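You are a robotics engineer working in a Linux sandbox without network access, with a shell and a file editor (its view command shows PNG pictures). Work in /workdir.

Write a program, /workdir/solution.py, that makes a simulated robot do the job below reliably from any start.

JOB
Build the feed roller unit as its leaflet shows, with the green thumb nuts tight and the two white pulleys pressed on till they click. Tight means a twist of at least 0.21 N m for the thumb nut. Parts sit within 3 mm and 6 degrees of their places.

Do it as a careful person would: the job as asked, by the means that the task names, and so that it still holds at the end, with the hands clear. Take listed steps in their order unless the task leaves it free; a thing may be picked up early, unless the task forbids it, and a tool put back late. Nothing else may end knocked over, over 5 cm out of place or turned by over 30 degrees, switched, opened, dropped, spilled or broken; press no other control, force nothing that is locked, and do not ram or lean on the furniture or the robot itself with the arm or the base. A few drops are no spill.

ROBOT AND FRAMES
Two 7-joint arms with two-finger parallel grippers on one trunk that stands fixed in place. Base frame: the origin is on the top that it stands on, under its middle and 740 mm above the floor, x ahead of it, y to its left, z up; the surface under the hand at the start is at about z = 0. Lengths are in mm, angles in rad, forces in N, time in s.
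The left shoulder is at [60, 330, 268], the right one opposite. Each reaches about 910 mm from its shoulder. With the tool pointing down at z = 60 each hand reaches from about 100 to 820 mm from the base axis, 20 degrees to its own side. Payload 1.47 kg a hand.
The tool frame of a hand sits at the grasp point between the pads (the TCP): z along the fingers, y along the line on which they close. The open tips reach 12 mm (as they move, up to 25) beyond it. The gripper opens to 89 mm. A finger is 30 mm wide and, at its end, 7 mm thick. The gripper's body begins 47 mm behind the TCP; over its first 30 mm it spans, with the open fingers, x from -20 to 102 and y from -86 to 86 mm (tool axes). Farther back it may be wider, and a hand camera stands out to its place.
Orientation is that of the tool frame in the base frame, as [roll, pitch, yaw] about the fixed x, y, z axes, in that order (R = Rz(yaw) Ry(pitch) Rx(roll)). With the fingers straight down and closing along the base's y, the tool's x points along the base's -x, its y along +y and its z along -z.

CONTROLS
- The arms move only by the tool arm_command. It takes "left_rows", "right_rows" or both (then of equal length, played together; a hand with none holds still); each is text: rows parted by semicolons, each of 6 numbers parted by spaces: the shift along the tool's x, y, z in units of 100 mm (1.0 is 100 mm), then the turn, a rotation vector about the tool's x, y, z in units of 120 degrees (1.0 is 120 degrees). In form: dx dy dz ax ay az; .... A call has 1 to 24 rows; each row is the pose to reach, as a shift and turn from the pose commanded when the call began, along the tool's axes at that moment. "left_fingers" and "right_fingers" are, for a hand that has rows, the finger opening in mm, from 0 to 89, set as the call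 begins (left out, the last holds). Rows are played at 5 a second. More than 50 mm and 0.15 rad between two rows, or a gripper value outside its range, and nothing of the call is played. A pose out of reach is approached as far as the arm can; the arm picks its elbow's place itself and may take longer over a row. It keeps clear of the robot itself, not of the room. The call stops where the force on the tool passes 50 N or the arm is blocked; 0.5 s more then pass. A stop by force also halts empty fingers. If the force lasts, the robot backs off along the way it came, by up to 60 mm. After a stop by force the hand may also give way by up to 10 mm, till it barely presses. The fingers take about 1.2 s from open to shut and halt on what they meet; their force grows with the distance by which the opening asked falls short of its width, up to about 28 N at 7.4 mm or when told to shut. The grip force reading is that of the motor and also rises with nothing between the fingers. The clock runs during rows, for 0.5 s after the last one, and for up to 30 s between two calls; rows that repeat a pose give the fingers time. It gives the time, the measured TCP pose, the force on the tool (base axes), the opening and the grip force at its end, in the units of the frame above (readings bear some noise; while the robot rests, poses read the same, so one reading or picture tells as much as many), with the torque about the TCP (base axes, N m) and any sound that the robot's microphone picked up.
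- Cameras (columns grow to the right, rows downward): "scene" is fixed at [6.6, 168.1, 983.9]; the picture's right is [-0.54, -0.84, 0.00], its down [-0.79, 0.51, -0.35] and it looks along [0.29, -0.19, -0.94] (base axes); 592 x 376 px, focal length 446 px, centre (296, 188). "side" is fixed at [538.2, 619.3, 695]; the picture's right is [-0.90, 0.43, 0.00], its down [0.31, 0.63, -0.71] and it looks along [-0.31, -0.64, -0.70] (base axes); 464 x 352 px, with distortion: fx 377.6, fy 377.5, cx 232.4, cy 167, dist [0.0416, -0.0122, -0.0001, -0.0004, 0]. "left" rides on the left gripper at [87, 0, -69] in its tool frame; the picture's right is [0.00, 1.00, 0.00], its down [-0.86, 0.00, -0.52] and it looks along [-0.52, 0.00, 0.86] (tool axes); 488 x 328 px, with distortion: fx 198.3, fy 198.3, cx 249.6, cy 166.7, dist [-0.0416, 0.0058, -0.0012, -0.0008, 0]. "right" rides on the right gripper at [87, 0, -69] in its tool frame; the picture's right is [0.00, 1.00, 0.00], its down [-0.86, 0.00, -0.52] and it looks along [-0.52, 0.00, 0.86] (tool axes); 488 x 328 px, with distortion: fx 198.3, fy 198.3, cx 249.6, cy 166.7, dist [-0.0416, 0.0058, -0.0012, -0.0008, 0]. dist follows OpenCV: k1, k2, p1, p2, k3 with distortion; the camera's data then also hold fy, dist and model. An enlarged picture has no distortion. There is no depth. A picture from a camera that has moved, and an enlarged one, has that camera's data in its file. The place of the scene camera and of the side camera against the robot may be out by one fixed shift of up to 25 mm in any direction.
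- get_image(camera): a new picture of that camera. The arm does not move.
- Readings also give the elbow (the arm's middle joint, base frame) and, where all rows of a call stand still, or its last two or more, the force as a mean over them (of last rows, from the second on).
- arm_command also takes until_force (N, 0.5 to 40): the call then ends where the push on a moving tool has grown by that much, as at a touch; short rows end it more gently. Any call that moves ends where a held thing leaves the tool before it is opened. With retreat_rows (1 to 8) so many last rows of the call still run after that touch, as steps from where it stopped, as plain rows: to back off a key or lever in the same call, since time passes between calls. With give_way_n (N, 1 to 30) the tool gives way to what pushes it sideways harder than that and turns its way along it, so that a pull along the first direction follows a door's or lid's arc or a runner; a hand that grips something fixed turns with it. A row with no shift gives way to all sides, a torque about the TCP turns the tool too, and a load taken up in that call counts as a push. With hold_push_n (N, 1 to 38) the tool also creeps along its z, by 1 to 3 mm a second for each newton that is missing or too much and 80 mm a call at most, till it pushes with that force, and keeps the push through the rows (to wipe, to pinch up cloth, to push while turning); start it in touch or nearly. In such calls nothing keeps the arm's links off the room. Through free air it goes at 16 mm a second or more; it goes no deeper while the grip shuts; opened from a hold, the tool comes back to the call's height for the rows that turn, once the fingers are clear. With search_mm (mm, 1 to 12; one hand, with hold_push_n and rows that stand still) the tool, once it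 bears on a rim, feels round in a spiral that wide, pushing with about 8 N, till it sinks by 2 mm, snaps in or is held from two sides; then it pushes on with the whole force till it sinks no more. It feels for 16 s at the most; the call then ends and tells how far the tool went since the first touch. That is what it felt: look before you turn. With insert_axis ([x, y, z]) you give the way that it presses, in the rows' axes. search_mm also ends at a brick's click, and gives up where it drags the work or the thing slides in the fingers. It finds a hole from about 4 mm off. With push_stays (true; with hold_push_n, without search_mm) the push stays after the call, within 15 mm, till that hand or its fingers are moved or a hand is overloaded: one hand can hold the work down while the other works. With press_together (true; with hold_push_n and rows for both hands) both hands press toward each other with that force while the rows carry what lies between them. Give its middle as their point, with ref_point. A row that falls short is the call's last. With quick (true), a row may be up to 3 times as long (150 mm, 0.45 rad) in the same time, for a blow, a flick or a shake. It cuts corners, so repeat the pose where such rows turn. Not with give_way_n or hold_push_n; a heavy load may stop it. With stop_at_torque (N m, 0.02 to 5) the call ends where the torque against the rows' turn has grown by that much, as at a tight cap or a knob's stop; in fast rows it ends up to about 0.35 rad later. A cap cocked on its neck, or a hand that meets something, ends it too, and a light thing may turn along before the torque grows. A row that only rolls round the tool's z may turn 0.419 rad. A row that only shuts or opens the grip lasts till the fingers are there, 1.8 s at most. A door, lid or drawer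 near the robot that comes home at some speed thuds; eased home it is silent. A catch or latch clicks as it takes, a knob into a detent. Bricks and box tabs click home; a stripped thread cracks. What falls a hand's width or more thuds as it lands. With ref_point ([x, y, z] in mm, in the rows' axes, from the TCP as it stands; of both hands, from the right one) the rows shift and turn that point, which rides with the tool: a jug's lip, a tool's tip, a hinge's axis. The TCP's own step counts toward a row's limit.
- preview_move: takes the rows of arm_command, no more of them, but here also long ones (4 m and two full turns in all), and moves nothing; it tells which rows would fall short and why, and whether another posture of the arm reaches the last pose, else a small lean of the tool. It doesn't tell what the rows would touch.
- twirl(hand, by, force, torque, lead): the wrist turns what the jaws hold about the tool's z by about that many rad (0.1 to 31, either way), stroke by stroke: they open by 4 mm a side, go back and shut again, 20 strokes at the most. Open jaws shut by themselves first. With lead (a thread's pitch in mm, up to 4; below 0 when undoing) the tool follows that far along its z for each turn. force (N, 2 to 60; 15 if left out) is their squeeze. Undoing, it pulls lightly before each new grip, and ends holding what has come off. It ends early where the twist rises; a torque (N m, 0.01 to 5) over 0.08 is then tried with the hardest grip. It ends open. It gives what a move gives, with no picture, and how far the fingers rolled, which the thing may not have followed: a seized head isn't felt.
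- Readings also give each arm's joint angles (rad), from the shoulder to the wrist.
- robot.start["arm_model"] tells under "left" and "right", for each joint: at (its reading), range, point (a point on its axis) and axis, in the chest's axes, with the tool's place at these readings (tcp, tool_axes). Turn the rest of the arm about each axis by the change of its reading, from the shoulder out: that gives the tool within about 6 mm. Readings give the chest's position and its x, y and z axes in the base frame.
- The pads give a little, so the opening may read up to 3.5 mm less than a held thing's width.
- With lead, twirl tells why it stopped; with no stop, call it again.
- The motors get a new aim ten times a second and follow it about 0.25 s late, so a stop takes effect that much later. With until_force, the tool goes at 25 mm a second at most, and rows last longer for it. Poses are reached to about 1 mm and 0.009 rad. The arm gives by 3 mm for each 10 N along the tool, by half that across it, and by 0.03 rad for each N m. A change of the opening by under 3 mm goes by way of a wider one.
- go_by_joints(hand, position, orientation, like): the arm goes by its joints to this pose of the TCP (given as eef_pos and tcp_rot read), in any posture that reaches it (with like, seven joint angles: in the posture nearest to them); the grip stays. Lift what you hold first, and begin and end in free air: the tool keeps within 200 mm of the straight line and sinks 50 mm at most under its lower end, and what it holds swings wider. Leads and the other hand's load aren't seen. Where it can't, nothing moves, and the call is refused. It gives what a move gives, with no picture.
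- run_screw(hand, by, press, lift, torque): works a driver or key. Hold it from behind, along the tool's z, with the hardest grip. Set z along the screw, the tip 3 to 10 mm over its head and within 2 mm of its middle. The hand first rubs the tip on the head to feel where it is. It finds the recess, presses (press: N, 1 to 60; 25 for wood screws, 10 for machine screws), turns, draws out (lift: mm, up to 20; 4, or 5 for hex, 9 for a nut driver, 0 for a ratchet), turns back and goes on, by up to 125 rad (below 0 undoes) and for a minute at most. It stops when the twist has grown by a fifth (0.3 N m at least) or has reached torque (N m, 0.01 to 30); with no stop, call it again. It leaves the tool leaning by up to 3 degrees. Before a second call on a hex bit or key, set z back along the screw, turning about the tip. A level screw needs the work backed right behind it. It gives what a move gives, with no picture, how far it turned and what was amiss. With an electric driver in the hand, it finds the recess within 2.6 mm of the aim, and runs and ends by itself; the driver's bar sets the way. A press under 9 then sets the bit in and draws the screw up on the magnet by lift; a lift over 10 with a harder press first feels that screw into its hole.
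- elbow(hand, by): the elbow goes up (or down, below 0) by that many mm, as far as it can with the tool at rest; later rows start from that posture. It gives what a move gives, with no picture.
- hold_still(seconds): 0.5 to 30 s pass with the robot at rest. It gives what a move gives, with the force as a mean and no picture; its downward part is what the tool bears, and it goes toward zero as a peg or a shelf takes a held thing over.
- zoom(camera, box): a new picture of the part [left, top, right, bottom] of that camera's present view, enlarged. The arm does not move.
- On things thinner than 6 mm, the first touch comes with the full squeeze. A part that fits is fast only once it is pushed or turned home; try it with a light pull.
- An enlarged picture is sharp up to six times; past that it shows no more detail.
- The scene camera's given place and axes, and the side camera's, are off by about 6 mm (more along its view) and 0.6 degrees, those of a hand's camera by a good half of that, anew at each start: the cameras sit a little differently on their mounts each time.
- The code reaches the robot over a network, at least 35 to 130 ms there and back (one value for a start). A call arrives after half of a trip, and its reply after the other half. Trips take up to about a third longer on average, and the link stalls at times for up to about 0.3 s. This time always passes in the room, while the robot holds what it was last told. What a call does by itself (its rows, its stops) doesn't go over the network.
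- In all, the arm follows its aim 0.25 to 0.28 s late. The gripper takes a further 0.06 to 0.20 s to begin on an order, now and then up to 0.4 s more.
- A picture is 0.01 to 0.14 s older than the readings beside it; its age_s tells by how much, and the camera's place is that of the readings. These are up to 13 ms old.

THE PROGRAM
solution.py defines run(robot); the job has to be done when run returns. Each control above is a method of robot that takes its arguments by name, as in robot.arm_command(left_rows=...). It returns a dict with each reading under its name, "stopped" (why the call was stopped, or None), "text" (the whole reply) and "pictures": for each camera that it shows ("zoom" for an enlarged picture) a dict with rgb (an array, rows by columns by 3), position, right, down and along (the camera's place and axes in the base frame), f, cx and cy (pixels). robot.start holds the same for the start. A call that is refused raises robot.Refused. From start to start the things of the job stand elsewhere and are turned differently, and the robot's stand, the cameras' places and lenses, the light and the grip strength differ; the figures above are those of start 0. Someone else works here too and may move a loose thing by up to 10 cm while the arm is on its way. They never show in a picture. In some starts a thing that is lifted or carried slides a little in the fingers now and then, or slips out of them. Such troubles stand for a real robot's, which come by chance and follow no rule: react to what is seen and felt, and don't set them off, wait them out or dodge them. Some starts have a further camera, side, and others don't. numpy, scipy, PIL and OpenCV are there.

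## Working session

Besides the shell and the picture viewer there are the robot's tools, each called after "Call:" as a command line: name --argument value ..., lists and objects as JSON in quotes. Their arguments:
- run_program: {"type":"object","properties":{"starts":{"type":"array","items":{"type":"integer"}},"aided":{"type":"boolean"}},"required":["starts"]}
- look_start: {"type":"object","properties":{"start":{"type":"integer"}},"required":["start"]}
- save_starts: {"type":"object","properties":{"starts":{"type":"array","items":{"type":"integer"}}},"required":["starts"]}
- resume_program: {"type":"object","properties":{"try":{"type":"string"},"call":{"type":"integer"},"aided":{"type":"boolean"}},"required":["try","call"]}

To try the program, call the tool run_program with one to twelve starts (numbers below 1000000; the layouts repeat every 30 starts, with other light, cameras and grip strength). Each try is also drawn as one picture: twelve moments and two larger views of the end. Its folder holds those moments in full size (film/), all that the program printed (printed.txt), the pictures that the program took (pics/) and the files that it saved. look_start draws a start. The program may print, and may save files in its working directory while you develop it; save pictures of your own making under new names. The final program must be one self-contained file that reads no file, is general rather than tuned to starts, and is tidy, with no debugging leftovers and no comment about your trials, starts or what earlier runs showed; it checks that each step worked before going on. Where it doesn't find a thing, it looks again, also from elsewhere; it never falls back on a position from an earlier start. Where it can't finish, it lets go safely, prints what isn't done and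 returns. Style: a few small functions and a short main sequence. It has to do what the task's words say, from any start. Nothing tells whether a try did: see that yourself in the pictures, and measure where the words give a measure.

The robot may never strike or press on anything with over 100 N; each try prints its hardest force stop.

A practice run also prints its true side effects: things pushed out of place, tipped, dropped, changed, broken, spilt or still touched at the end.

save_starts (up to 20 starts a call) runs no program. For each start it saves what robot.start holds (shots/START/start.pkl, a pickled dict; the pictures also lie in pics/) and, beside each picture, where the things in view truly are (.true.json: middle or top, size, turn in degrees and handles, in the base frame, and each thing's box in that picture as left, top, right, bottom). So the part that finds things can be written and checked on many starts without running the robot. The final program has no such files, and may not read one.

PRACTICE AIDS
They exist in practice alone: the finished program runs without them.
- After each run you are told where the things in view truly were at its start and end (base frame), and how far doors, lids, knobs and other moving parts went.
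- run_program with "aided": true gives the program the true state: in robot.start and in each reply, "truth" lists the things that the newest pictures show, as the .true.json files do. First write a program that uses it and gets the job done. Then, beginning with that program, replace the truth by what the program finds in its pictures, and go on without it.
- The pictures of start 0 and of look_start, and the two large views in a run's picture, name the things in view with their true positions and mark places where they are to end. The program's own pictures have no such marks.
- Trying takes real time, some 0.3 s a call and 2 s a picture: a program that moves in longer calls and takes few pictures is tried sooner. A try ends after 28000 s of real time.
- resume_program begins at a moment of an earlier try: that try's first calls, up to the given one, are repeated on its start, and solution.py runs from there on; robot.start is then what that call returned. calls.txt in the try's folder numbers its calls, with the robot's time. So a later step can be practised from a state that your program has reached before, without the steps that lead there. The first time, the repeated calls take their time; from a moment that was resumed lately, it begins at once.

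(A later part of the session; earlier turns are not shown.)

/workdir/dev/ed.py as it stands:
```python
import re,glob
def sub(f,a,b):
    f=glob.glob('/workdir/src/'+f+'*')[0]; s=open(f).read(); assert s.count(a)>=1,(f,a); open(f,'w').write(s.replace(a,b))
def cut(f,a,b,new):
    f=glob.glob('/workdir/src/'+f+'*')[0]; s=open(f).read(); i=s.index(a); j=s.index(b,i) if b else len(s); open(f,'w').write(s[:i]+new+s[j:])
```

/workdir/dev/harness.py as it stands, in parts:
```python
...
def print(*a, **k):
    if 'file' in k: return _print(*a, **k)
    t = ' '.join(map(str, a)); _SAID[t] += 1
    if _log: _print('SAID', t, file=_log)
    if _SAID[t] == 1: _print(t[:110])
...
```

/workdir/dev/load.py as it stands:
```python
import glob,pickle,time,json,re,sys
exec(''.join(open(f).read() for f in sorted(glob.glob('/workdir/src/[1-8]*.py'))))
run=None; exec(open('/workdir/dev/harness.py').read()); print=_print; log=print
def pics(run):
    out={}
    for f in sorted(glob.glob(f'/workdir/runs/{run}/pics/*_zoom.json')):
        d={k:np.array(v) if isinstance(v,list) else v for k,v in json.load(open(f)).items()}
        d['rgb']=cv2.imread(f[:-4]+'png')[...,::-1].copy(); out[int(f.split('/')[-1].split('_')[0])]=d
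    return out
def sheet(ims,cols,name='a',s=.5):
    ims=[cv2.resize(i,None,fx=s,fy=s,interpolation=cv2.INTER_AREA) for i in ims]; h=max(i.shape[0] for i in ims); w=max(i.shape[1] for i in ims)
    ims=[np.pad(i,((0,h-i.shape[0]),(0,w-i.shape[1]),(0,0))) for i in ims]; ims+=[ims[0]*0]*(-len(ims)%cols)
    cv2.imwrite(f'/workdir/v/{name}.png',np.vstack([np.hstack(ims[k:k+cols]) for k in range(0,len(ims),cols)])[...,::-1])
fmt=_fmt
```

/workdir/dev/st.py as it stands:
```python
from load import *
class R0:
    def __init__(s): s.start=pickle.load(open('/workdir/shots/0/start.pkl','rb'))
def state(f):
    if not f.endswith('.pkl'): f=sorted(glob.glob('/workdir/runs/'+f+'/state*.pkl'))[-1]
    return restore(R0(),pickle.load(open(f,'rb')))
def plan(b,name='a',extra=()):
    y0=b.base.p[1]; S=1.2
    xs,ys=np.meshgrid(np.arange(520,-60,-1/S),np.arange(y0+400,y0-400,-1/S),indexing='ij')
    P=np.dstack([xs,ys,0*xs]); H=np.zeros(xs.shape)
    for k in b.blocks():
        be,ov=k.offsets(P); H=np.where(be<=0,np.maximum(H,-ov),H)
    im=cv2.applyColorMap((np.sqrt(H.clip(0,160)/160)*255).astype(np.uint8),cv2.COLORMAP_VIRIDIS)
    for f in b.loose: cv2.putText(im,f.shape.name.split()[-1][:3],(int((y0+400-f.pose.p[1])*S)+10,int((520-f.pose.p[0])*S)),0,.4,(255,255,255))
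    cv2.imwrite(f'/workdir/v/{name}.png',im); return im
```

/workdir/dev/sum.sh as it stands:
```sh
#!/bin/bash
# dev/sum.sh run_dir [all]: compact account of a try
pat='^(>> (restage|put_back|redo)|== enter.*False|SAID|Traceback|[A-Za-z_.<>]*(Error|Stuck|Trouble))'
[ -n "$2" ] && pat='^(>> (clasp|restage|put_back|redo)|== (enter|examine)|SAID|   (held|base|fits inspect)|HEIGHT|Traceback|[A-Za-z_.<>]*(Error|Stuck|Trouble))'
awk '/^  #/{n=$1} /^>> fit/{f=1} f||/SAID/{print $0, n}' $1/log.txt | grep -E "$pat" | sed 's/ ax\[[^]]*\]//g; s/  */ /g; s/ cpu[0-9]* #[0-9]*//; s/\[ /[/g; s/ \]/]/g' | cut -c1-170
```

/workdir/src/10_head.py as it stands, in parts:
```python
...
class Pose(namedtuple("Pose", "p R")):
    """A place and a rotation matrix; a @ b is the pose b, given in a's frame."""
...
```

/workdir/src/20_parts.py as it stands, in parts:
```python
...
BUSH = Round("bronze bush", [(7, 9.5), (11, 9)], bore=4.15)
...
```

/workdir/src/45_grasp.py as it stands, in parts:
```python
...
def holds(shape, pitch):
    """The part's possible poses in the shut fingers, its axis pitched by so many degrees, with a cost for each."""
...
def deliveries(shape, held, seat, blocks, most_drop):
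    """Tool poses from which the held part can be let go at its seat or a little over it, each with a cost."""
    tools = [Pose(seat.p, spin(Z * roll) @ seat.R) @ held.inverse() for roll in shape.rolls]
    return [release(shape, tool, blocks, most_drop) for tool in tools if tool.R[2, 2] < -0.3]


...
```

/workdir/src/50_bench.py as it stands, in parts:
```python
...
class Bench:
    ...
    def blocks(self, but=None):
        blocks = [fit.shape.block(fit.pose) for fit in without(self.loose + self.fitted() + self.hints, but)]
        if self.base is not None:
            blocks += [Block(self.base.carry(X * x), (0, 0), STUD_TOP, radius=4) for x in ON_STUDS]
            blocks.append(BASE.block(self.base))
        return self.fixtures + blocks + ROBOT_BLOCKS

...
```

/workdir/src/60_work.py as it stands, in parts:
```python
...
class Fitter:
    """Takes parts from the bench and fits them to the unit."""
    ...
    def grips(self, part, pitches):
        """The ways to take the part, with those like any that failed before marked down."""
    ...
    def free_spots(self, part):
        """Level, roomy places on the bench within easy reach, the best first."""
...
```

Call:
run_program --starts '[0,1,3,5,8,9,11,13,21,25]'

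```text
start 0: the program ran to its end; ended at 1790 s after 821 calls; force stops 0; side effects: none; picture: runs/020_start0/film.png
truly, at the start (base frame, mm): bronze bush middle [297.0, 302.0, 17.0], turned -136.0 degrees; roller shaft middle [362.0, 215.0, 75.0], turned 97.0 degrees; feed roller middle [90.0, -76.0, 11.0], turned 118.0 degrees; feed roller middle [425.0, 296.0, 11.0], turned -56.0 degrees; short sleeve middle [169.0, 11.0, 15.0], turned -66.0 degrees; long pillar middle [349.0, 326.0, 52.0], turned 97.0 degrees; bronze bush middle [499.0, 297.0, 9.0], turned 177.0 degrees; bronze bush middle [446.0, -189.0, 9.0], turned -150.0 degrees; roller shaft middle [382.0, -132.0, 75.0], turned 90.0 degrees; feed roller middle [119.0, -155.0, 11.0], turned 10.0 degrees; feed roller middle [368.0, -182.0, 19.0], turned -15.0 degrees; short sleeve middle [337.0, -1.0, 15.0], turned -16.0 degrees; long pillar middle [382.0, -244.0, 52.0], turned 90.0 degrees; bronze bush middle [61.0, -157.0, 9.0], turned -7.0 degrees; top plate middle [417.0, 1.0, 5.0], turned -75.0 degrees; thumb nut middle [142.0, 60.0, 8.0], turned -105.0 degrees
truly, at the end (base frame, mm): bronze bush middle [261.0, 27.0, 16.0], turned -50.0 degrees; roller shaft middle [261.0, -7.0, 73.0], turned 63.0 degrees; feed roller middle [261.0, -7.0, 36.0], turned 44.0 degrees; feed roller middle [261.0, 27.0, 88.0], turned -158.0 degrees; short sleeve middle [261.0, 27.0, 62.0], turned -121.0 degrees; long pillar middle [262.0, 76.0, 60.0], turned -89.0 degrees; bronze bush middle [262.0, -7.0, 114.0], turned -13.0 degrees; bronze bush middle [261.0, -7.0, 16.0], turned 134.0 degrees; roller shaft middle [261.0, 27.0, 73.0], turned 69.0 degrees; feed roller middle [261.0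, -7.0, 88.0], turned -56.0 degrees; feed roller middle [261.0, 27.0, 36.0], turned -32.0 degrees; short sleeve middle [261.0, -7.0, 62.0], turned -106.0 degrees; long pillar middle [261.0, -56.0, 60.0], turned 77.0 degrees; bronze bush middle [261.0, 27.0, 114.0], turned -101.0 degrees; top plate middle [261.0, 10.0, 109.0], turned -90.0 degrees; thumb nut middle [261.0, 76.0, 122.0], turned -144.0 degrees
the long pillar slipped out of the fingers
the long pillar is not on the unit
the thumb nut slipped out of the fingers
done 19 calls 821 clock 1790.3 real 2393 cpu 246

start 1: the program ran to its end; ended at 2958 s after 1274 calls; force stops 0; side effects: none; picture: runs/020_start1/film.png
truly, at the start (base frame, mm): bronze bush middle [430.0, -38.0, 9.0], turned -167.0 degrees; roller shaft middle [382.0, -48.0, 75.0], turned 90.0 degrees; feed roller middle [60.0, -131.0, 11.0], turned -117.0 degrees; feed roller middle [390.0, 132.0, 11.0], turned -121.0 degrees; short sleeve middle [114.0, 45.0, 15.0], turned -80.0 degrees; long pillar middle [382.0, 64.0, 52.0], turned 90.0 degrees; bronze bush middle [188.0, -139.0, 9.0], turned -41.0 degrees; bronze bush middle [488.0, -449.0, 9.0], turned 38.0 degrees; roller shaft middle [382.0, -332.0, 75.0], turned 90.0 degrees; feed roller middle [345.0, -202.0, 11.0], turned 49.0 degrees; feed roller middle [160.0, -224.0, 11.0], turned 136.0 degrees; short sleeve middle [316.0, -341.0, 23.0], turned -103.0 degrees; long pillar middle [382.0, -444.0, 52.0], turned 90.0 degrees; bronze bush middle [367.0, -290.0, 9.0], turned -126.0 degrees; top plate middle [381.0, -190.0, 5.0], turned -90.0 degrees; thumb nut middle [391.0, -98.0, 10.0], turned -92.0 degrees
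truly, at the end (base frame, mm): bronze bush middle [430.0, -38.0, 9.0], turned -167.0 degrees; roller shaft middle [262.0, -173.0, 73.0], turned 36.0 degrees; feed roller middle [60.0, -131.0, 11.0], turned -117.0 degrees; feed roller middle [262.0, -173.0, 36.0], turned -72.0 degrees; short sleeve middle [262.0, -207.0, 62.0], turned -148.0 degrees; long pillar middle [381.0, 64.0, 52.0], turned 90.0 degrees; bronze bush middle [262.0, -207.0, 16.0], turned -105.0 degrees; bronze bush middle [262.0, -173.0, 16.0], turned 91.0 degrees; roller shaft middle [262.0, -207.0, 73.0], turned 168.0 degrees; feed roller middle [262.0, -207.0, 36.0], turned 1.0 degrees; feed roller middle [160.0, -224.0, 11.0], turned 136.0 degrees; short sleeve middle [262.0, -173.0, 62.0], turned -25.0 degrees; long pillar middle [381.0, -444.0, 52.0], turned 90.0 degrees; bronze bush middle [367.0, -290.0, 9.0], turned -126.0 degrees; top plate middle [381.0, -190.0, 5.0], turned -90.0 degrees; thumb nut middle [391.0, -98.0, 10.0], turned -92.0 degrees
the bronze bush is not where it was
Given up: no feed roller is to be found. Not fitted: feed roller, feed roller, long pillar, long pillar, top p
done 8 calls 1274 clock 2957.8 real 3904 cpu 1004

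start 3: the program ran to its end; ended at 2446 s after 1027 calls; force stops 0; side effects: none; picture: runs/020_start3/film.png
truly, at the start (base frame, mm): bronze bush middle [79.0, 77.0, 9.0], turned -96.0 degrees; roller shaft middle [331.0, 252.0, 75.0], turned 90.0 degrees; feed roller middle [244.0, 473.0, 11.0], turned 54.0 degrees; feed roller middle [115.0, 156.0, 11.0], turned -66.0 degrees; short sleeve middle [312.0, 466.0, 15.0], turned 45.0 degrees; long pillar middle [331.0, 364.0, 52.0], turned 90.0 degrees; bronze bush middle [120.0, 82.0, 9.0], turned 7.0 degrees; bronze bush middle [385.0, -106.0, 11.0], turned 90.0 degrees; roller shaft middle [353.0, -28.0, 75.0], turned 86.0 degrees; feed roller middle [297.0, -100.0, 19.0], turned 56.0 degrees; feed roller middle [266.0, 129.0, 15.0], turned -79.0 degrees; short sleeve middle [-11.0, 171.0, 15.0], turned -78.0 degrees; long pillar middle [346.0, -139.0, 52.0], turned 86.0 degrees; bronze bush middle [262.0, -191.0, 9.0], turned -99.0 degrees; top plate middle [320.0, 108.0, 5.0], turned -76.0 degrees; thumb nut middle [220.0, 404.0, 15.0], turned 177.0 degrees
truly, at the end (base frame, mm): bronze bush middle [211.0, 93.0, 16.0], turned 149.0 degrees; roller shaft middle [211.0, 92.0, 73.0], turned 35.0 degrees; feed roller middle [211.0, 127.0, 88.0], turned -96.0 degrees; feed roller middle [211.0, 92.0, 36.0], turned -168.0 degrees; short sleeve middle [211.0, 92.0, 62.0], turned -133.0 degrees; long pillar middle [211.0, 44.0, 60.0], turned -120.0 degrees; bronze bush middle [211.0, 127.0, 16.0], turned -147.0 degrees; bronze bush middle [340.0, 71.0, 11.0], turned -90.0 degrees; roller shaft middle [211.0, 127.0, 73.0], turned 129.0 degrees; feed roller middle [212.0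, 127.0, 36.0], turned -15.0 degrees; feed roller middle [211.0, 92.0, 88.0], turned 15.0 degrees; short sleeve middle [211.0, 127.0, 62.0], turned -141.0 degrees; long pillar middle [211.0, 176.0, 60.0], turned 116.0 degrees; bronze bush middle [211.0, 127.0, 114.0], turned -93.0 degrees; top plate middle [211.0, 110.0, 109.0], turned -90.0 degrees; thumb nut middle [211.0, 44.0, 122.0], turned -9.0 degrees
the short sleeve is not where it was
Given up: the bronze bush could not be fitted. Not fitted: bronze bush, pulley, pulley
done 16 calls 1027 clock 2446.3 real 3638 cpu 705

start 5: the program ran to its end; ended at 2172 s after 668 calls; force stops 0; side effects: none; picture: runs/020_start5/film.png
truly, at the start (base frame, mm): bronze bush middle [72.0, 586.0, 9.0], turned -154.0 degrees; roller shaft middle [381.0, 552.0, 75.0], turned 90.0 degrees; feed roller middle [57.0, 448.0, 11.0], turned 127.0 degrees; feed roller middle [433.0, 622.0, 11.0], turned 53.0 degrees; short sleeve middle [350.0, 327.0, 15.0], turned -92.0 degrees; long pillar middle [381.0, 664.0, 52.0], turned 90.0 degrees; bronze bush middle [266.0, 615.0, 17.0], turned -5.0 degrees; bronze bush middle [439.0, 273.0, 9.0], turned -124.0 degrees; roller shaft middle [378.0, 264.0, 75.0], turned 85.0 degrees; feed roller middle [434.0, 355.0, 11.0], turned -159.0 degrees; feed roller middle [157.0, 440.0, 11.0], turned 6.0 degrees; short sleeve middle [515.0, 94.0, 15.0], turned 19.0 degrees; long pillar middle [369.0, 152.0, 52.0], turned 85.0 degrees; bronze bush middle [176.0, 99.0, 9.0], turned 33.0 degrees; top plate middle [366.0, 426.0, 5.0], turned -91.0 degrees; thumb nut middle [279.0, 693.0, 9.0], turned 71.0 degrees
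truly, at the end (base frame, mm): bronze bush middle [261.0, 393.0, 16.0], turned 0.0 degrees; roller shaft middle [268.0, 394.0, 90.0], turned 59.0 degrees; feed roller middle [57.0, 448.0, 11.0], turned 127.0 degrees; feed roller middle [433.0, 622.0, 11.0], turned 53.0 degrees; short sleeve middle [350.0, 327.0, 15.0], turned -92.0 degrees; long pillar middle [381.0, 664.0, 52.0], turned 90.0 degrees; bronze bush middle [261.0, 427.0, 16.0], turned -71.0 degrees; bronze bush middle [439.0, 273.0, 9.0], turned -124.0 degrees; roller shaft middle [262.0, 427.0, 73.0], turned 20.0 degrees; feed roller middle [434.0, 355.0, 11.0], turned -159.0 degrees; feed roller middle [157.0, 440.0, 11.0], turned 6.0 degrees; short sleeve middle [515.0, 94.0, 15.0], turned 19.0 degrees; long pillar middle [369.0, 152.0, 52.0], turned 85.0 degrees; bronze bush middle [176.0, 99.0, 9.0], turned 33.0 degrees; top plate middle [366.0, 426.0, 5.0], turned -91.0 degrees; thumb nut middle [279.0, 693.0, 9.0], turned 71.0 degrees
the roller shaft is not on the unit
RuntimeError: time cap
done 3 calls 669 clock 2171.8 real 4505 cpu 1830

start 8: the program ran to its end; ended at 2192 s after 1049 calls; force stops 0; side effects: none; picture: runs/020_start8/film.png
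truly, at the start (base frame, mm): bronze bush middle [95.0, 232.0, 9.0], turned 78.0 degrees; roller shaft middle [381.0, 152.0, 75.0], turned 90.0 degrees; feed roller middle [98.0, 35.0, 11.0], turned -67.0 degrees; feed roller middle [403.0, 340.0, 11.0], turned -128.0 degrees; short sleeve middle [388.0, 98.0, 9.0], turned 17.0 degrees; long pillar middle [381.0, 264.0, 52.0], turned 90.0 degrees; bronze bush middle [371.0, 216.0, 17.0], turned -25.0 degrees; bronze bush middle [321.0, -263.0, 11.0], turned 1.0 degrees; roller shaft middle [372.0, -117.0, 75.0], turned 91.0 degrees; feed roller middle [432.0, -160.0, 11.0], turned 12.0 degrees; feed roller middle [123.0, -196.0, 11.0], turned -177.0 degrees; short sleeve middle [364.0, -50.0, 15.0], turned 1.0 degrees; long pillar middle [375.0, -229.0, 52.0], turned 91.0 degrees; bronze bush middle [249.0, -184.0, 17.0], turned 153.0 degrees; top plate middle [426.0, 8.0, 5.0], turned -91.0 degrees; thumb nut middle [487.0, 312.0, 8.0], turned -146.0 degrees
truly, at the end (base frame, mm): bronze bush middle [260.0, 27.0, 114.0], turned 13.0 degrees; roller shaft middle [260.0, -7.0, 73.0], turned 48.0 degrees; feed roller middle [260.0, -7.0, 36.0], turned -102.0 degrees; feed roller middle [260.0, 27.0, 88.0], turned 71.0 degrees; short sleeve middle [260.0, -7.0, 62.0], turned -166.0 degrees; long pillar middle [259.0, -56.0, 60.0], turned 36.0 degrees; bronze bush middle [260.0, -7.0, 16.0], turned 18.0 degrees; bronze bush middle [380.0, 50.0, 9.0], turned -179.0 degrees; roller shaft middle [260.0, 27.0, 73.0], turned -11.0 degrees; feed roller middle [260.0, 27.0, 36.0], turned -159.0 degrees; feed roller middle [259.0, -7.0, 88.0], turned 93.0 degrees; short sleeve middle [260.0, 27.0, 62.0], turned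 75.0 degrees; long pillar middle [260.0, 76.0, 60.0], turned 74.0 degrees; bronze bush middle [260.0, 27.0, 16.0], turned 171.0 degrees; top plate middle [260.0, 10.0, 109.0], turned -90.0 degrees; thumb nut middle [259.0, -56.0, 122.0], turned 43.0 degrees
the feed roller is not in the fingers
the bronze bush slipped out of the fingers
Given up: the bronze bush could not be fitted. Not fitted: bronze bush, pulley, pulley
done 16 calls 1049 clock 2191.9 real 2755 cpu 324

start 9: the program ran to its end; ended at 2477 s after 1113 calls; force stops 0; side effects: none; picture: runs/020_start9/film.png
truly, at the start (base frame, mm): bronze bush middle [221.0, 438.0, 17.0], turned -45.0 degrees; roller shaft middle [328.0, 316.0, 75.0], turned 92.0 degrees; feed roller middle [342.0, 491.0, 11.0], turned 127.0 degrees; feed roller middle [53.0, 430.0, 11.0], turned -91.0 degrees; short sleeve middle [368.0, 228.0, 15.0], turned 116.0 degrees; long pillar middle [324.0, 428.0, 52.0], turned 92.0 degrees; bronze bush middle [113.0, 155.0, 9.0], turned 27.0 degrees; bronze bush middle [275.0, 266.0, 10.0], turned -118.0 degrees; roller shaft middle [266.0, 30.0, 75.0], turned 99.0 degrees; feed roller middle [295.0, 128.0, 21.0], turned 124.0 degrees; feed roller middle [430.0, -114.0, 11.0], turned 164.0 degrees; short sleeve middle [360.0, 114.0, 15.0], turned 75.0 degrees; long pillar middle [283.0, -81.0, 52.0], turned 99.0 degrees; bronze bush middle [60.0, 84.0, 9.0], turned -132.0 degrees; top plate middle [309.0, 173.0, 5.0], turned -88.0 degrees; thumb nut middle [42.0, 202.0, 8.0], turned -28.0 degrees
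truly, at the end (base frame, mm): bronze bush middle [212.0, 177.0, 114.0], turned -86.0 degrees; roller shaft middle [212.0, 144.0, 73.0], turned 14.0 degrees; feed roller middle [212.0, 178.0, 88.0], turned -23.0 degrees; feed roller middle [212.0, 144.0, 88.0], turned 119.0 degrees; short sleeve middle [212.0, 178.0, 62.0], turned 145.0 degrees; long pillar middle [212.0, 226.0, 60.0], turned 122.0 degrees; bronze bush middle [360.0, 59.0, 11.0], turned -54.0 degrees; roller shaft middle [212.0, 178.0, 73.0], turned 126.0 degrees; feed roller middle [212.0, 178.0, 36.0], turned -145.0 degrees; feed roller middle [212.0, 144.0, 36.0], turned 119.0 degrees; short sleeve middle [212.0, 144.0, 62.0], turned 56.0 degrees; long pillar middle [212.0, 95.0, 60.0], turned 162.0 degrees; top plate middle [212.0, 160.0, 109.0], turned -90.0 degrees; thumb nut middle [212.0, 94.0, 122.0], turned -178.0 degrees; toothed pulley middle [265.0, 492.0, 7.0], turned 28.0 degrees; thumb nut middle [211.0, 226.0, 122.0], turned 108.0 degrees
the long pillar is not on the unit
the bronze bush is not where it was
Given up: the bronze bush could not be fitted. Not fitted: bronze bush, pulley, pulley
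done 16 calls 1113 clock 2477.2 real 3413 cpu 542

start 11: the program ran to its end; ended at 2380 s after 748 calls; force stops 0; side effects: hole shaft was pushed out of place; picture: runs/020_start11/film.png
truly, at the start (base frame, mm): bronze bush middle [301.0, 378.0, 17.0], turned 103.0 degrees; roller shaft middle [381.0, 252.0, 75.0], turned 90.0 degrees; feed roller middle [150.0, 368.0, 11.0], turned -65.0 degrees; feed roller middle [406.0, 126.0, 11.0], turned -88.0 degrees; short sleeve middle [435.0, 215.0, 15.0], turned -177.0 degrees; long pillar middle [381.0, 364.0, 52.0], turned 90.0 degrees; bronze bush middle [443.0, 305.0, 9.0], turned -96.0 degrees; bronze bush middle [338.0, -177.0, 17.0], turned -45.0 degrees; roller shaft middle [405.0, -49.0, 75.0], turned 86.0 degrees; feed roller middle [107.0, 247.0, 11.0], turned 15.0 degrees; feed roller middle [150.0, 58.0, 11.0], turned -96.0 degrees; short sleeve middle [312.0, -99.0, 23.0], turned -90.0 degrees; long pillar middle [398.0, -161.0, 52.0], turned 86.0 degrees; bronze bush middle [127.0, 131.0, 9.0], turned -163.0 degrees; top plate middle [355.0, 111.0, 5.0], turned -90.0 degrees; thumb nut middle [229.0, 453.0, 8.0], turned -163.0 degrees
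truly, at the end (base frame, mm): bronze bush middle [262.0, 93.0, 16.0], turned -10.0 degrees; roller shaft middle [246.0, 22.0, 21.0], turned -18.0 degrees; feed roller middle [150.0, 368.0, 11.0], turned -65.0 degrees; feed roller middle [406.0, 126.0, 11.0], turned -88.0 degrees; short sleeve middle [435.0, 215.0, 15.0], turned -177.0 degrees; long pillar middle [381.0, 364.0, 52.0], turned 90.0 degrees; bronze bush middle [443.0, 305.0, 9.0], turned -96.0 degrees; bronze bush middle [261.0, 127.0, 16.0], turned 177.0 degrees; roller shaft middle [261.0, 127.0, 73.0], turned -58.0 degrees; feed roller middle [107.0, 247.0, 11.0], turned 15.0 degrees; feed roller middle [150.0, 58.0, 11.0], turned -96.0 degrees; short sleeve middle [312.0, -99.0, 23.0], turned -90.0 degrees; long pillar middle [398.0, -161.0, 52.0], turned 86.0 degrees; bronze bush middle [127.0, 131.0, 9.0], turned -163.0 degrees; top plate middle [355.0, 111.0, 5.0], turned -90.0 degrees; thumb nut middle [229.0, 453.0, 8.0], turned -163.0 degrees
the roller shaft is not on the unit
RuntimeError: time cap
done 3 calls 749 clock 2379.3 real 4500 cpu 1715

start 13: the program ran to its end; ended at 2126 s after 961 calls; force stops 0; side effects: none; picture: runs/020_start13/film.png
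truly, at the start (base frame, mm): bronze bush middle [443.0, 529.0, 9.0], turned 69.0 degrees; roller shaft middle [382.0, 652.0, 75.0], turned 90.0 degrees; feed roller middle [92.0, 782.0, 11.0], turned -95.0 degrees; feed roller middle [231.0, 753.0, 19.0], turned -93.0 degrees; short sleeve middle [442.0, 727.0, 15.0], turned -107.0 degrees; long pillar middle [382.0, 764.0, 52.0], turned 90.0 degrees; bronze bush middle [338.0, 840.0, 9.0], turned 56.0 degrees; bronze bush middle [147.0, 571.0, 9.0], turned 80.0 degrees; roller shaft middle [356.0, 362.0, 75.0], turned 85.0 degrees; feed roller middle [299.0, 298.0, 19.0], turned 53.0 degrees; feed roller middle [196.0, 161.0, 11.0], turned -49.0 degrees; short sleeve middle [171.0, 457.0, 15.0], turned 100.0 degrees; long pillar middle [346.0, 250.0, 52.0], turned 85.0 degrees; bronze bush middle [385.0, 300.0, 11.0], turned -94.0 degrees; top plate middle [392.0, 535.0, 5.0], turned -90.0 degrees; thumb nut middle [123.0, 632.0, 8.0], turned 147.0 degrees
truly, at the end (base frame, mm): bronze bush middle [260.0, 527.0, 114.0], turned -16.0 degrees; roller shaft middle [260.0, 527.0, 73.0], turned 145.0 degrees; feed roller middle [260.0, 527.0, 88.0], turned -172.0 degrees; feed roller middle [260.0, 527.0, 36.0], turned -48.0 degrees; short sleeve middle [260.0, 527.0, 62.0], turned 170.0 degrees; long pillar middle [261.0, 444.0, 60.0], turned 48.0 degrees; bronze bush middle [260.0, 527.0, 16.0], turned 17.0 degrees; bronze bush middle [261.0, 493.0, 16.0], turned -152.0 degrees; roller shaft middle [261.0, 493.0, 73.0], turned 151.0 degrees; feed roller middle [260.0, 493.0, 36.0], turned 28.0 degrees; feed roller middle [260.0, 493.0, 88.0], turned -43.0 degrees; short sleeve middle [260.0, 493.0, 62.0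], turned 17.0 degrees; long pillar middle [260.0, 576.0, 60.0], turned 127.0 degrees; bronze bush middle [401.0, 530.0, 11.0], turned -66.0 degrees; top plate middle [260.0, 510.0, 109.0], turned -90.0 degrees; thumb nut middle [260.0, 576.0, 122.0], turned 141.0 degrees
the left arm cannot get over the thumb nut
Given up: the bronze bush could not be fitted. Not fitted: bronze bush, pulley, pulley
done 16 calls 961 clock 2126.3 real 2987 cpu 471

start 21: the program ran to its end; ended at 2200 s after 971 calls; force stops 0; side effects: none; picture: runs/020_start21/film.png
truly, at the start (base frame, mm): bronze bush middle [123.0, 64.0, 9.0], turned 0.0 degrees; roller shaft middle [381.0, 152.0, 75.0], turned 90.0 degrees; feed roller middle [76.0, 210.0, 11.0], turned 178.0 degrees; feed roller middle [439.0, 93.0, 11.0], turned -11.0 degrees; short sleeve middle [100.0, 121.0, 15.0], turned 114.0 degrees; long pillar middle [381.0, 264.0, 52.0], turned 90.0 degrees; bronze bush middle [400.0, 57.0, 10.0], turned -79.0 degrees; bronze bush middle [319.0, -252.0, 17.0], turned -92.0 degrees; roller shaft middle [379.0, -172.0, 75.0], turned 87.0 degrees; feed roller middle [451.0, -42.0, 11.0], turned 89.0 degrees; feed roller middle [113.0, -224.0, 11.0], turned 118.0 degrees; short sleeve middle [164.0, 41.0, 15.0], turned 138.0 degrees; long pillar middle [372.0, -283.0, 52.0], turned 87.0 degrees; bronze bush middle [125.0, -142.0, 9.0], turned -154.0 degrees; top plate middle [362.0, -27.0, 5.0], turned -91.0 degrees; thumb nut middle [349.0, 211.0, 16.0], turned 34.0 degrees
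truly, at the end (base frame, mm): bronze bush middle [257.0, -6.0, 16.0], turned -63.0 degrees; roller shaft middle [257.0, -6.0, 73.0], turned 56.0 degrees; feed roller middle [257.0, -6.0, 88.0], turned -128.0 degrees; feed roller middle [257.0, -6.0, 36.0], turned 31.0 degrees; short sleeve middle [257.0, 28.0, 62.0], turned -161.0 degrees; long pillar middle [257.0, -55.0, 60.0], turned 37.0 degrees; bronze bush middle [258.0, -6.0, 114.0], turned 148.0 degrees; bronze bush middle [257.0, 28.0, 16.0], turned -51.0 degrees; roller shaft middle [257.0, 28.0, 73.0], turned -64.0 degrees; feed roller middle [257.0, 28.0, 36.0], turned -45.0 degrees; feed roller middle [257.0, 28.0, 88.0], turned -68.0 degrees; short sleeve middle [257.0, -6.0, 62.0], turned 98.0 degrees; long pillar middle [257.0, 77.0, 60.0], turned -89.0 degrees; bronze bush middle [258.0, 28.0, 114.0], turned -102.0 degrees; top plate middle [257.0, 11.0, 109.0], turned -90.0 degrees; thumb nut middle [257.0, 77.0, 122.0], turned -79.0 degrees
the feed roller slipped out of the fingers
the feed roller is not on the unit
the long pillar slipped out of the fingers
the long pillar is not on the unit
done 19 calls 971 clock 2200.1 real 3185 cpu 474

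start 25: the program ran to its end; ended at 1703 s after 795 calls; force stops 0; side effects: none; picture: runs/020_start25/film.png
truly, at the start (base frame, mm): bronze bush middle [99.0, 238.0, 9.0], turned 83.0 degrees; roller shaft middle [367.0, 307.0, 75.0], turned 93.0 degrees; feed roller middle [237.0, 440.0, 17.0], turned -66.0 degrees; feed roller middle [182.0, 221.0, 11.0], turned 72.0 degrees; short sleeve middle [333.0, 97.0, 15.0], turned 174.0 degrees; long pillar middle [362.0, 419.0, 52.0], turned 93.0 degrees; bronze bush middle [175.0, 131.0, 9.0], turned 153.0 degrees; bronze bush middle [316.0, -91.0, 17.0], turned -111.0 degrees; roller shaft middle [382.0, -32.0, 75.0], turned 90.0 degrees; feed roller middle [133.0, 38.0, 11.0], turned 148.0 degrees; feed roller middle [145.0, -187.0, 11.0], turned -40.0 degrees; short sleeve middle [383.0, -111.0, 23.0], turned 174.0 degrees; long pillar middle [382.0, -144.0, 52.0], turned 90.0 degrees; bronze bush middle [71.0, -75.0, 9.0], turned -155.0 degrees; top plate middle [412.0, 112.0, 5.0], turned -111.0 degrees; thumb nut middle [335.0, 148.0, 8.0], turned -8.0 degrees
truly, at the end (base frame, mm): bronze bush middle [99.0, 238.0, 9.0], turned 83.0 degrees; roller shaft middle [262.0, 93.0, 73.0], turned 52.0 degrees; feed roller middle [141.0, -90.0, 11.0], turned -166.0 degrees; feed roller middle [263.0, 127.0, 88.0], turned -150.0 degrees; short sleeve middle [262.0, 93.0, 62.0], turned -60.0 degrees; long pillar middle [362.0, 419.0, 52.0], turned 93.0 degrees; bronze bush middle [175.0, 131.0, 9.0], turned 153.0 degrees; bronze bush middle [262.0, 127.0, 16.0], turned -69.0 degrees; roller shaft middle [262.0, 127.0, 73.0], turned 72.0 degrees; feed roller middle [262.0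, 127.0, 36.0], turned 15.0 degrees; feed roller middle [262.0, 94.0, 36.0], turned -175.0 degrees; short sleeve middle [262.0, 127.0, 62.0], turned -178.0 degrees; long pillar middle [381.0, -144.0, 52.0], turned 90.0 degrees; bronze bush middle [262.0, 93.0, 16.0], turned 165.0 degrees; top plate middle [412.0, 112.0, 5.0], turned -111.0 degrees; thumb nut middle [335.0, 148.0, 8.0], turned -8.0 degrees
the short sleeve is not where it was
the right arm cannot get over the feed roller
Given up: no feed roller is to be found. Not fitted: feed roller, long pillar, long pillar, top plate, thumb n
done 9 calls 795 clock 1702.5 real 2566 cpu 552
```

```bash
cd /workdir; for s in 3 8 9 13; do echo "== $s"; dev/sum.sh runs/020_start$s | cut -c1-100 | tail -13; done
```

```text
== 3
>> restage nut [219.9 402.5 14.2] t92/88 s0.63 #674
>> restage bush [385. -105.3 10.9] t89/0 s0.65 #754
>> restage bush [339.2 68.1 10.4] t88/-144 s0.66 #780
>> restage bush [341. 68.2 10.2] t88/-179 s0.61 #807
>> restage bush [339.5 70. 10.3] t89/177 s0.59 #834
>> restage bush [339.9 69.5 9.7] t89/-178 s0.61 #861
>> restage bush [341.5 69.3 9.6] t89/180 s0.64 #888
>> restage bush [342.1 71.8 10.5] t87/-179 s0.62 #915
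>> restage bush [340. 67.6 10.4] t89/177 s0.58 #942
>> restage bush [340.3 73.6 9.8] t89/179 s0.59 #969
>> restage bush [341.5 69.2 10.1] t88/-179 s0.60 #996
SAID Given up: the bronze bush could not be fitted. Not fitted: bronze bush, pulley, pulley #1023
SAID done 16 calls 1027 clock 2446.3 real 3638 cpu 705 #1027
== 8
>> restage bush [380.3 50.1 9.7] t180/108 s0.90 #883
>> restage bush [380.5 50.2 9.7] t180/137 s0.87 #904
>> restage bush [380.1 49.6 9.6] t180/171 s0.87 #925
>> restage bush [380.3 49.8 9.5] t180/110 s0.89 #946
>> restage bush [380.2 49.9 9.1] t180/-156 s0.84 #967
SAID the bronze bush slipped out of the fingers #976
>> restage bush [392.8 21.6 9.2] t180/-133 s0.89 #986
SAID the bronze bush slipped out of the fingers #996
>> restage bush [376. 60. 9.3] t180/141 s0.87 #1006
SAID the bronze bush slipped out of the fingers #1015
>> restage bush [372.4 55.6 9.] t180/145 s0.89 #1024
SAID Given up: the bronze bush could not be fitted. Not fitted: bronze bush, pulley, pulley #1045
SAID done 16 calls 1049 clock 2191.9 real 2755 cpu 324 #1049
== 9
>> restage bush [274.1 266.6 8.7] t65/146 s0.63 #844
SAID the bronze bush is not where it was #848
>> restage bush [299. 279.8 9.5] t64/75 s0.72 #867
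>> restage bush [360.6 58.9 9.4] t90/60 s0.58 #893
>> restage bush [360.9 60.5 9.2] t90/37 s0.58 #920
>> restage bush [360.4 59.8 10.6] t89/24 s0.57 #947
>> restage bush [359.5 59.8 9.6] t89/36 s0.59 #974
>> restage bush [359.9 60.5 10.] t90/36 s0.57 #1001
>> restage bush [359.6 59.7 9.5] t90/36 s0.61 #1028
>> restage bush [359.9 59.9 10.5] t91/36 s0.57 #1055
>> restage bush [359.7 59.6 10.] t89/36 s0.60 #1082
SAID Given up: the bronze bush could not be fitted. Not fitted: bronze bush, pulley, pulley #1109
SAID done 16 calls 1113 clock 2477.2 real 3413 cpu 542 #1113
== 13
>> restage nut [156.5 379.4 15.] t0/163 s0.79 #607
>> restage bush [384.2 299.9 9.4] t89/-4 s0.62 #688
>> restage bush [400.3 530.2 9.5] t89/36 s0.65 #714
>> restage bush [401.6 529.7 10.] t89/24 s0.65 #741
>> restage bush [400.8 530. 10.5] t88/24 s0.57 #768
>> restage bush [400.1 529.8 9.7] t89/23 s0.65 #795
>> restage bush [400. 530.5 10.] t88/24 s0.57 #822
>> restage bush [399.4 529.6 9.8] t89/24 s0.59 #849
>> restage bush [400.3 528.9 9.6] t90/23 s0.65 #876
>> restage bush [400.6 529.7 9.8] t89/24 s0.62 #903
>> restage bush [400.4 529.6 10.1] t89/23 s0.63 #930
SAID Given up: the bronze bush could not be fitted. Not fitted: bronze bush, pulley, pulley #957
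SAID done 16 calls 961 clock 2126.3 real 2987 cpu 471 #961
```

```bash
cd /workdir/dev; python3 - <<'P'
from st import *
b=state('020_start13'); F=Fitter(b)
part=[p for p in b.loose if p.shape is BUSH][0]; print(fmt(part))
spot=F.free_spots(part)[0]; print(spot)
for p in range(-60,61,10):
    g=F.grips(part,[p])
    if g:
        d=deliveries(BUSH,g[0].held,Pose(spot+Z*BUSH.length/2,np.eye(3)),b.blocks(part),20)
        c,t=min(d,key=lambda o:o[0]); print(p,fmt(g[0]),'deliv %.1f drop %.0f'%(c,(t@g[0].held).p[2]-BUSH.length/2))
    else: print(p,'none',len(holds(BUSH,p)))
P
grep -A22 -m1 ">> restage bush" ../runs/020_start13/log.txt | grep -E "^(>>|==|   )" | cut -c1-200
```

```text
bush [400.4 529.6  10.1] t89/23 s0.63
[400.   529.74   0.  ]
-60 none 44
-50 none 44
-40 none 44
-30 none 44
-20 none 44
-10 none 44
0 none 23
10 none 44
20 none 44
30 none 44
40 none 44
50 none 44
60 none 44
>> restage bush [384.2 299.9   9.4] t89/-4 s0.62
>> clasp bush [384.2 299.9   9.4] t89/-4 s0.62 grip 3.7 left pitch -90 tool [394.6 299.2  30.8] tilt 1 yaw -4 held [-10.8   0.   21.2]
   fits clasp bush [383.8 300.2   9.4] t89/-4 s0.87
== clasp -> None cpu0 #695
   fits in_hand [bush [399.5 530.5  41.3] t90/36 s0.80 | bush [399.5 530.5  41.3] t90/36 s0.80]
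   held [-10.52   0.    21.33] -> [ 0.28 -0.3   0.  ] [ 0.   -0.15 -0.  ]
```

```bash
cd /workdir; for s in 1 5 11 25; do echo "== $s"; dev/sum.sh runs/020_start$s | cut -c1-100 | head -8; done; for s in 5 11; do echo "== $s";  awk '/>> fit roller shaft -17/{f=1} f' runs/020_start$s/log.txt | sed 's/  */ /g' | head -32 | cut -c1-230; done
```

```text
== 1
SAID the bronze bush is not where it was #417
SAID Given up: no feed roller is to be found. Not fitted: feed roller, feed roller, long pillar, lon
SAID done 8 calls 1274 clock 2957.8 real 3904 cpu 1004 #1274
== 5
SAID the roller shaft is not on the unit #335
Traceback (most recent call last): #668
RuntimeError: time cap #668
SAID RuntimeError: time cap #668
SAID done 3 calls 669 clock 2171.8 real 4505 cpu 1830 #668
== 11
SAID the roller shaft is not on the unit #436
== enter right [277.7 87.8 102.9] 17.00 3 -> False #484
SAID the roller shaft is not on the unit #541
Traceback (most recent call last): #748
RuntimeError: time cap #748
SAID RuntimeError: time cap #748
SAID done 3 calls 749 clock 2379.3 real 4500 cpu 1715 #748
== 25
SAID the short sleeve is not where it was #393
SAID the right arm cannot get over the feed roller #456
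>> restage roller [236.3 438.6 14.9] t30/93 s0.76 #491
SAID Given up: no feed roller is to be found. Not fitted: feed roller, long pillar, long pillar, top
SAID done 9 calls 795 clock 1702.5 real 2566 cpu 552 #795
== 5
>> fit roller shaft -17.00
== direct_grip shaft [382.4 552.7 73.5] t0/-58 s0.68 roller shaft -17.00 [0] -> grip 1.6 left pitch 0 tool [382.4 552.7 105.6] tilt 0 yaw 120 held [ 0. 0. 32.2] cpu0 #294
>> clasp shaft [382.4 552.7 73.5] t0/-58 s0.68 grip 1.6 left pitch 0 tool [382.4 552.7 105.6] tilt 0 yaw 120 held [ 0. 0. 32.2]
 #295 go_by_joints hand=left position=[382.42 552.65 213.77] orientation=[-3.14 -0. 2.09] -> t536 p [383.0, 553.4, 214.1] F [-0.3, 0.2, 0.0] T [0.02, 0.03, -0.03] w 19.0 0.1 
 #296 arm_command left_rows=2:[-0.02 0. 23.12 0. 0. 0. ] -> t537 p [381.8, 552.9, 191.2] F [-0.1, -1.3, 0.7] T [0.04, -0.02, -0.03] w 19.0 0.0 
 #297 arm_command left_rows=1:[0. 0. 0. 0. 0. 0.] left_fingers=18.0 -> t538 p [382.3, 553.0, 191.2] F [0.7, 0.7, -0.2] T [-0.01, -0.01, 0.0] w 17.9 0.0 
 #298 zoom camera=left box=[155 81 343 208]
 #299 arm_command until_force=6 left_rows=6:[-0.04 -0.21 65. 0. 0. 0. ] -> t542 p [382.1, 552.5, 125.4] F [-0.4, 0.5, -0.1] T [-0.03, 0.02, 0.01] w 17.9 0.1 
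 #300 arm_command until_force=6 left_rows=4:[-0.02 0. 20. 0. 0. 0. ] -> t543 p [382.5, 552.5, 106.0] F [-0.3, 1.0, 0.2] T [0.0, 0.01, -0.01] w 17.9 0.1 
 #301 arm_command left_rows=1:[0. 0. 0. 0. 0. 0.] left_fingers=0.0 -> t544 p [382.3, 552.5, 105.6] F [-0.8, 0.4, -0.3] T [0.01, -0.03, -0.02] w 10.3 20.9 
 fits clasp shaft [382.2 552.6 73.5] t0/-58 s0.74
== clasp -> None cpu0 #301
 #302 arm_command left_rows=4:[ 0.02 -0. -25. 0. 0. 0. ] -> t545 p [382.3, 552.4, 132.2] F [-0.3, 0.1, -0.8] T [-0.01, -0.02, -0.01] w 10.3 20.8 
 #303 arm_command left_rows=6:[ 0.13 -0. -153.82 0. 0. 0. ] -> t548 p [381.2, 552.1, 284.4] F [-0.3, 0.0, -1.7] T [0.02, 0.03, 0.0] w 10.3 21.4 
 #304 go_by_joints hand=left position=[262.67 393.32 284.46] orientation=[3.14 0. 1.57] -> t549 p [262.7, 393.4, 283.5] F [0.6, -0.3, -0.6] T [0.04, -0.06, -0.03] w 10.3 21.6 
 #305 arm_command left_rows=2:[ 0. 0. 30. 0. 0. 0.] -> t550 p [263.4, 393.8, 254.3] F [0.6, 0.8, -1.0] T [0.0, 0.0, 0.0] w 10.3 20.7 
 #306 zoom camera=left box=[ 90 92 406 305]
 fits in_hand [shaft [264.1 393.4 221.8] t0/-72 s0.54 | shaft [264.1 393.4 221.8] t0/-72 s0.54]
 held [ 0.28 -0. 32.54] -> [-0.6 0.76 -0. ] [ 0.04 0.53 -0. ]
 #307 arm_command until_force=8 left_rows=6:[ 0.9 -0.78 118.01 -0.04 -0.53 0. ] -> t556 p [262.7, 394.5, 137.5] F [-0.6, 0.2, -0.1] T [0.01, 0.0, 0.01] w 10.3 21.0 
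 #308 arm_command until_force=5 left_rows=2:[ 0.1 -0.01 11. 0. 0. 0. ] -> t557 p [262.4, 394.4, 125.3] F [0.1, 0.4, -0.4] T [-0.02, 0.01, 0.0] w 10.3 20.7 
 #309 arm_command until_force=4 left_rows=5:[ 0.09 -0.01 10. 0. 0. 0. ] -> t558 p [262.4, 394.5, 120.6] F [-0.1, -0.4, 0.2] T [0.0, 0.03, 0.0] w 10.3 20.9 stopped in row 5: F changed by as much as was asked; the commanded pose now
 #310 arm_command hold_push_n=10 search_mm=3 insert_axis=[ 0.01 -0. 1. ] left_rows=1:[0. 0. 0. 0. 0. 0.] -> t575 p [266.1, 394.2, 118.8] F [-2.1, 0.4, 5.8] T [0.03, 0.16, 0.04] w 10.3 21.4 {'the left tool went since the first touc
== enter left [261.9 394.2 104.5] ax[ 0. -0.5 -57.3] 17.00 3 -> True cpu0 #310
 #311 arm_command until_force=7 give_way_n=1.5 left_rows=4:[ 0.05 0.02 15.34 0. 0. 0. ] -> t576 p [266.6, 394.4, 118.1] F [0.0, -0.1, -0.6] T [0.01, -0.04, -0.04] w 10.3 20.7 stopped in row 3: F changed by as much as was asked; th
 #312 arm_command until_force=7 give_way_n=1.5 left_rows=4:[ 0.13 -0.02 14.64 0. 0. 0. ] -> t577 p [266.9, 394.5, 117.4] F [-0.3, 0.1, 0.8] T [0.03, 0.03, 0.0] w 10.3 20.3 stopped in row 3: F changed by as much as was asked; the c
 #313 arm_command until_force=7 give_way_n=1.5 left_rows=4:[ 0.1 -0.02 13.94 0. 0. 0. ] -> t578 p [267.6, 394.6, 117.6] F [0.6, -0.5, 0.7] T [0.01, 0.07, -0.02] w 10.3 21.0 stopped in row 3: F changed by as much as was asked; the 
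 #314 arm_command until_force=7 give_way_n=1.5 left_rows=4:[ 0.13 0.01 14.14 0. 0. 0. ] -> t579 p [268.1, 394.8, 117.6] F [-0.5, 0.0, 0.2] T [0.0, 0.04, 0.01] w 10.3 21.0 stopped in row 3: F changed by as much as was asked; the co
 #315 arm_command left_rows=1:[0. 0. 0. 0. 0. 0.] left_fingers=19.3 -> t580 p [268.2, 394.8, 117.4] F [-0.6, -0.1, 0.0] T [0.01, 0.01, -0.01] w 19.2 0.0 
 #316 arm_command left_rows=4:[ -0.27 -0.01 -30. 0. 0. 0. ] -> t582 p [267.2, 394.9, 148.4] F [0.2, -0.5, 0.4] T [0.0, 0.0, 0.02] w 19.2 0.1 
 #317 arm_command left_rows=3:[ -0.58 -0.03 -64.75 0. 0. 0. ] -> t583 p [268.7, 393.8, 213.1] F [0.8, -0.3, -0.2] T [-0.05, -0.01, 0.0] w 19.2 0.0 
 #318 go_by_joints hand=left position=[272.33 395.93 272.56] orientation=[-3.14 0. 2.88] -> t586 p [272.9, 396.1, 272.6] F [0.3, 0.9, -0.4] T [-0.01, 0.01, 0.0] w 19.2 0.0 
== 11
>> fit roller shaft -17.00
== direct_grip shaft [382.5 251.5 73.3] t0/169 s0.73 roller shaft -17.00 [0] -> grip 0.7 left pitch 0 tool [382.5 251.5 105.5] tilt 0 yaw -12 held [ 0. 0. 32.2] cpu0 #395
>> clasp shaft [382.5 251.5 73.3] t0/169 s0.73 grip 0.7 left pitch 0 tool [382.5 251.5 105.5] tilt 0 yaw -12 held [ 0. 0. 32.2]
 #396 go_by_joints hand=left position=[382.52 251.47 213.59] orientation=[-3.14 -0. -0.21] -> t848 p [382.5, 252.1, 213.9] F [-0.1, 0.6, 0.0] T [0.01, 0.0, 0.06] w 18.7 0.0 
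 #397 arm_command left_rows=2:[-0.01 0. 23.12 0. 0. 0. ] -> t849 p [382.1, 252.2, 189.4] F [-0.5, 0.2, -0.7] T [0.0, 0.01, 0.04] w 18.7 0.1 
 #398 arm_command left_rows=1:[0. 0. 0. 0. 0. 0.] left_fingers=18.0 -> t851 p [382.0, 252.2, 189.5] F [1.1, 0.7, 0.0] T [-0.01, -0.01, -0.02] w 18.1 0.2 
 #399 zoom camera=left box=[156 80 346 208]
 #400 arm_command until_force=6 left_rows=6:[-0.1 -0.16 65. 0. 0. 0. ] -> t854 p [382.8, 252.3, 125.6] F [0.5, 0.0, -0.3] T [0.02, 0.0, 0.03] w 18.1 0.0 
 #401 arm_command until_force=6 left_rows=4:[-0.01 0. 20. 0. 0. 0. ] -> t856 p [382.8, 252.8, 106.4] F [-0.6, 0.2, 0.5] T [0.06, -0.05, 0.04] w 18.1 0.1 
 #402 arm_command left_rows=1:[0. 0. 0. 0. 0. 0.] left_fingers=0.0 -> t857 p [382.6, 252.6, 106.4] F [-0.2, -0.2, 0.3] T [-0.02, 0.02, 0.03] w 9.9 24.0 
 fits clasp shaft [382.5 251.6 73.3] t0/169 s0.79
== clasp -> None cpu0 #402
 #403 arm_command left_rows=4:[ 0.01 -0. -25. 0. 0. 0. ] -> t859 p [382.4, 251.6, 130.2] F [0.0, 0.2, -0.5] T [-0.02, 0.0, 0.02] w 9.9 24.2 
 #404 arm_command left_rows=6:[ 0.08 -0. -154.53 0. 0. 0. ] -> t861 p [382.5, 252.7, 283.3] F [-0.2, 0.6, -1.4] T [0.02, 0.0, 0.02] w 9.9 23.6 
 #405 go_by_joints hand=left position=[262.87 92.44 285. ] orientation=[ 3.14 0. -1.57] -> t862 p [262.8, 91.9, 285.1] F [0.8, 0.5, -1.1] T [0.03, 0.0, 0.0] w 9.9 24.1 
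 #406 arm_command left_rows=2:[ 0. 0. 30. 0. 0. 0.] -> t863 p [263.2, 92.0, 254.8] F [0.0, -0.7, -0.5] T [0.01, 0.0, 0.02] w 9.9 23.6 
 #407 zoom camera=left box=[ 93 92 408 304]
 fits in_hand [shaft [264.2 93.7 221.7] t0/66 s0.51 | shaft [264.2 93.7 221.7] t0/66 s0.51]
 held [ 0.02 0. 33.12] -> [-1.75 -1.11 0. ] [0. 0.45 0. ]
 #408 arm_command until_force=8 left_rows=6:[ 2.01 1.11 118.01 -0. -0.45 -0. ] -> t869 p [261.7, 91.1, 137.4] F [-0.1, 0.0, -0.7] T [0.02, -0.01, -0.02] w 9.9 24.0 
 #409 arm_command until_force=5 left_rows=2:[ 0.09 -0. 11. 0. 0. 0. ] -> t870 p [261.3, 90.1, 126.4] F [0.1, -0.7, -0.4] T [0.02, 0.01, 0.0] w 9.9 23.6 
 #410 arm_command until_force=4 left_rows=5:[ 0.08 -0. 10. 0. 0. 0. ] -> t872 p [262.6, 90.4, 121.2] F [0.0, 1.4, 0.4] T [0.0, 0.01, -0.03] w 9.9 24.0 stopped in row 5: F changed by as much as was asked; the commanded pose now lie
 #411 arm_command hold_push_n=10 search_mm=3 insert_axis=[0.01 0. 1. ] left_rows=1:[0. 0. 0. 0. 0. 0.] -> t889 p [263.7, 86.8, 119.2] F [1.4, 0.3, 5.4] T [0.06, -0.11, -0.02] w 9.9 24.6 {'the left tool went since the first touch':
== enter left [261.8 90.4 105. ] ax[ -0. 0.4 -57.3] 17.00 3 -> True cpu0 #411
 #412 arm_command until_force=7 give_way_n=1.5 left_rows=4:[ 0.08 0.1 15.22 0. 0. 0. ] -> t890 p [263.8, 87.0, 118.4] F [1.0, -0.1, -1.1] T [-0.05, 0.0, 0.0] w 9.9 24.1 stopped in row 3: F changed by as much as was asked; the comm
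 #413 arm_command until_force=7 give_way_n=1.5 left_rows=4:[ 0.1 0.02 14.42 0. 0. 0. ] -> t891 p [264.2, 86.8, 118.1] F [0.2, 0.7, 0.3] T [0.03, 0.03, 0.01] w 9.9 23.8 stopped in row 3: F changed by as much as was asked; the comma
 #414 arm_command until_force=7 give_way_n=1.5 left_rows=4:[ 0.07 0.02 14.12 0. 0. 0. ] -> t892 p [264.5, 86.4, 117.6] F [-0.2, 0.2, -0.2] T [0.05, 0.07, -0.01] w 9.9 23.2 stopped in row 3: F changed by as much as was asked; the c
 #415 arm_command until_force=7 give_way_n=1.5 left_rows=4:[ 0.1 0.02 13.62 0. 0. 0. ] -> t893 p [265.2, 85.7, 117.4] F [-0.8, 0.1, 0.7] T [0.07, 0.06, 0.03] w 9.9 23.5 stopped in row 3: F changed by as much as was asked; the comm
 #416 arm_command left_rows=1:[0. 0. 0. 0. 0. 0.] left_fingers=18.9 -> t894 p [265.3, 85.7, 117.4] F [1.2, 0.2, 0.6] T [0.03, 0.02, 0.01] w 18.8 0.0 
 #417 arm_command left_rows=4:[ -0.21 -0.05 -30. 0. 0. 0. ] -> t896 p [264.5, 85.5, 149.0] F [-0.1, 0.3, -0.5] T [-0.01, 0.01, -0.02] w 18.8 0.1 
 #418 arm_command left_rows=3:[ -0.45 -0.1 -64.9 0. 0. 0. ] -> t897 p [265.1, 85.6, 213.2] F [0.1, 0.9, -0.5] T [0.01, -0.01, -0.01] w 18.8 0.0 
 #419 go_by_joints hand=left position=[235.38 114.8 257.34] orientation=[-3.14 0. -2.88] -> t900 p [235.9, 114.6, 257.2] F [0.6, 0.5, -0.4] T [0.0, 0.02, 0.0] w 18.8 0.1 
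```

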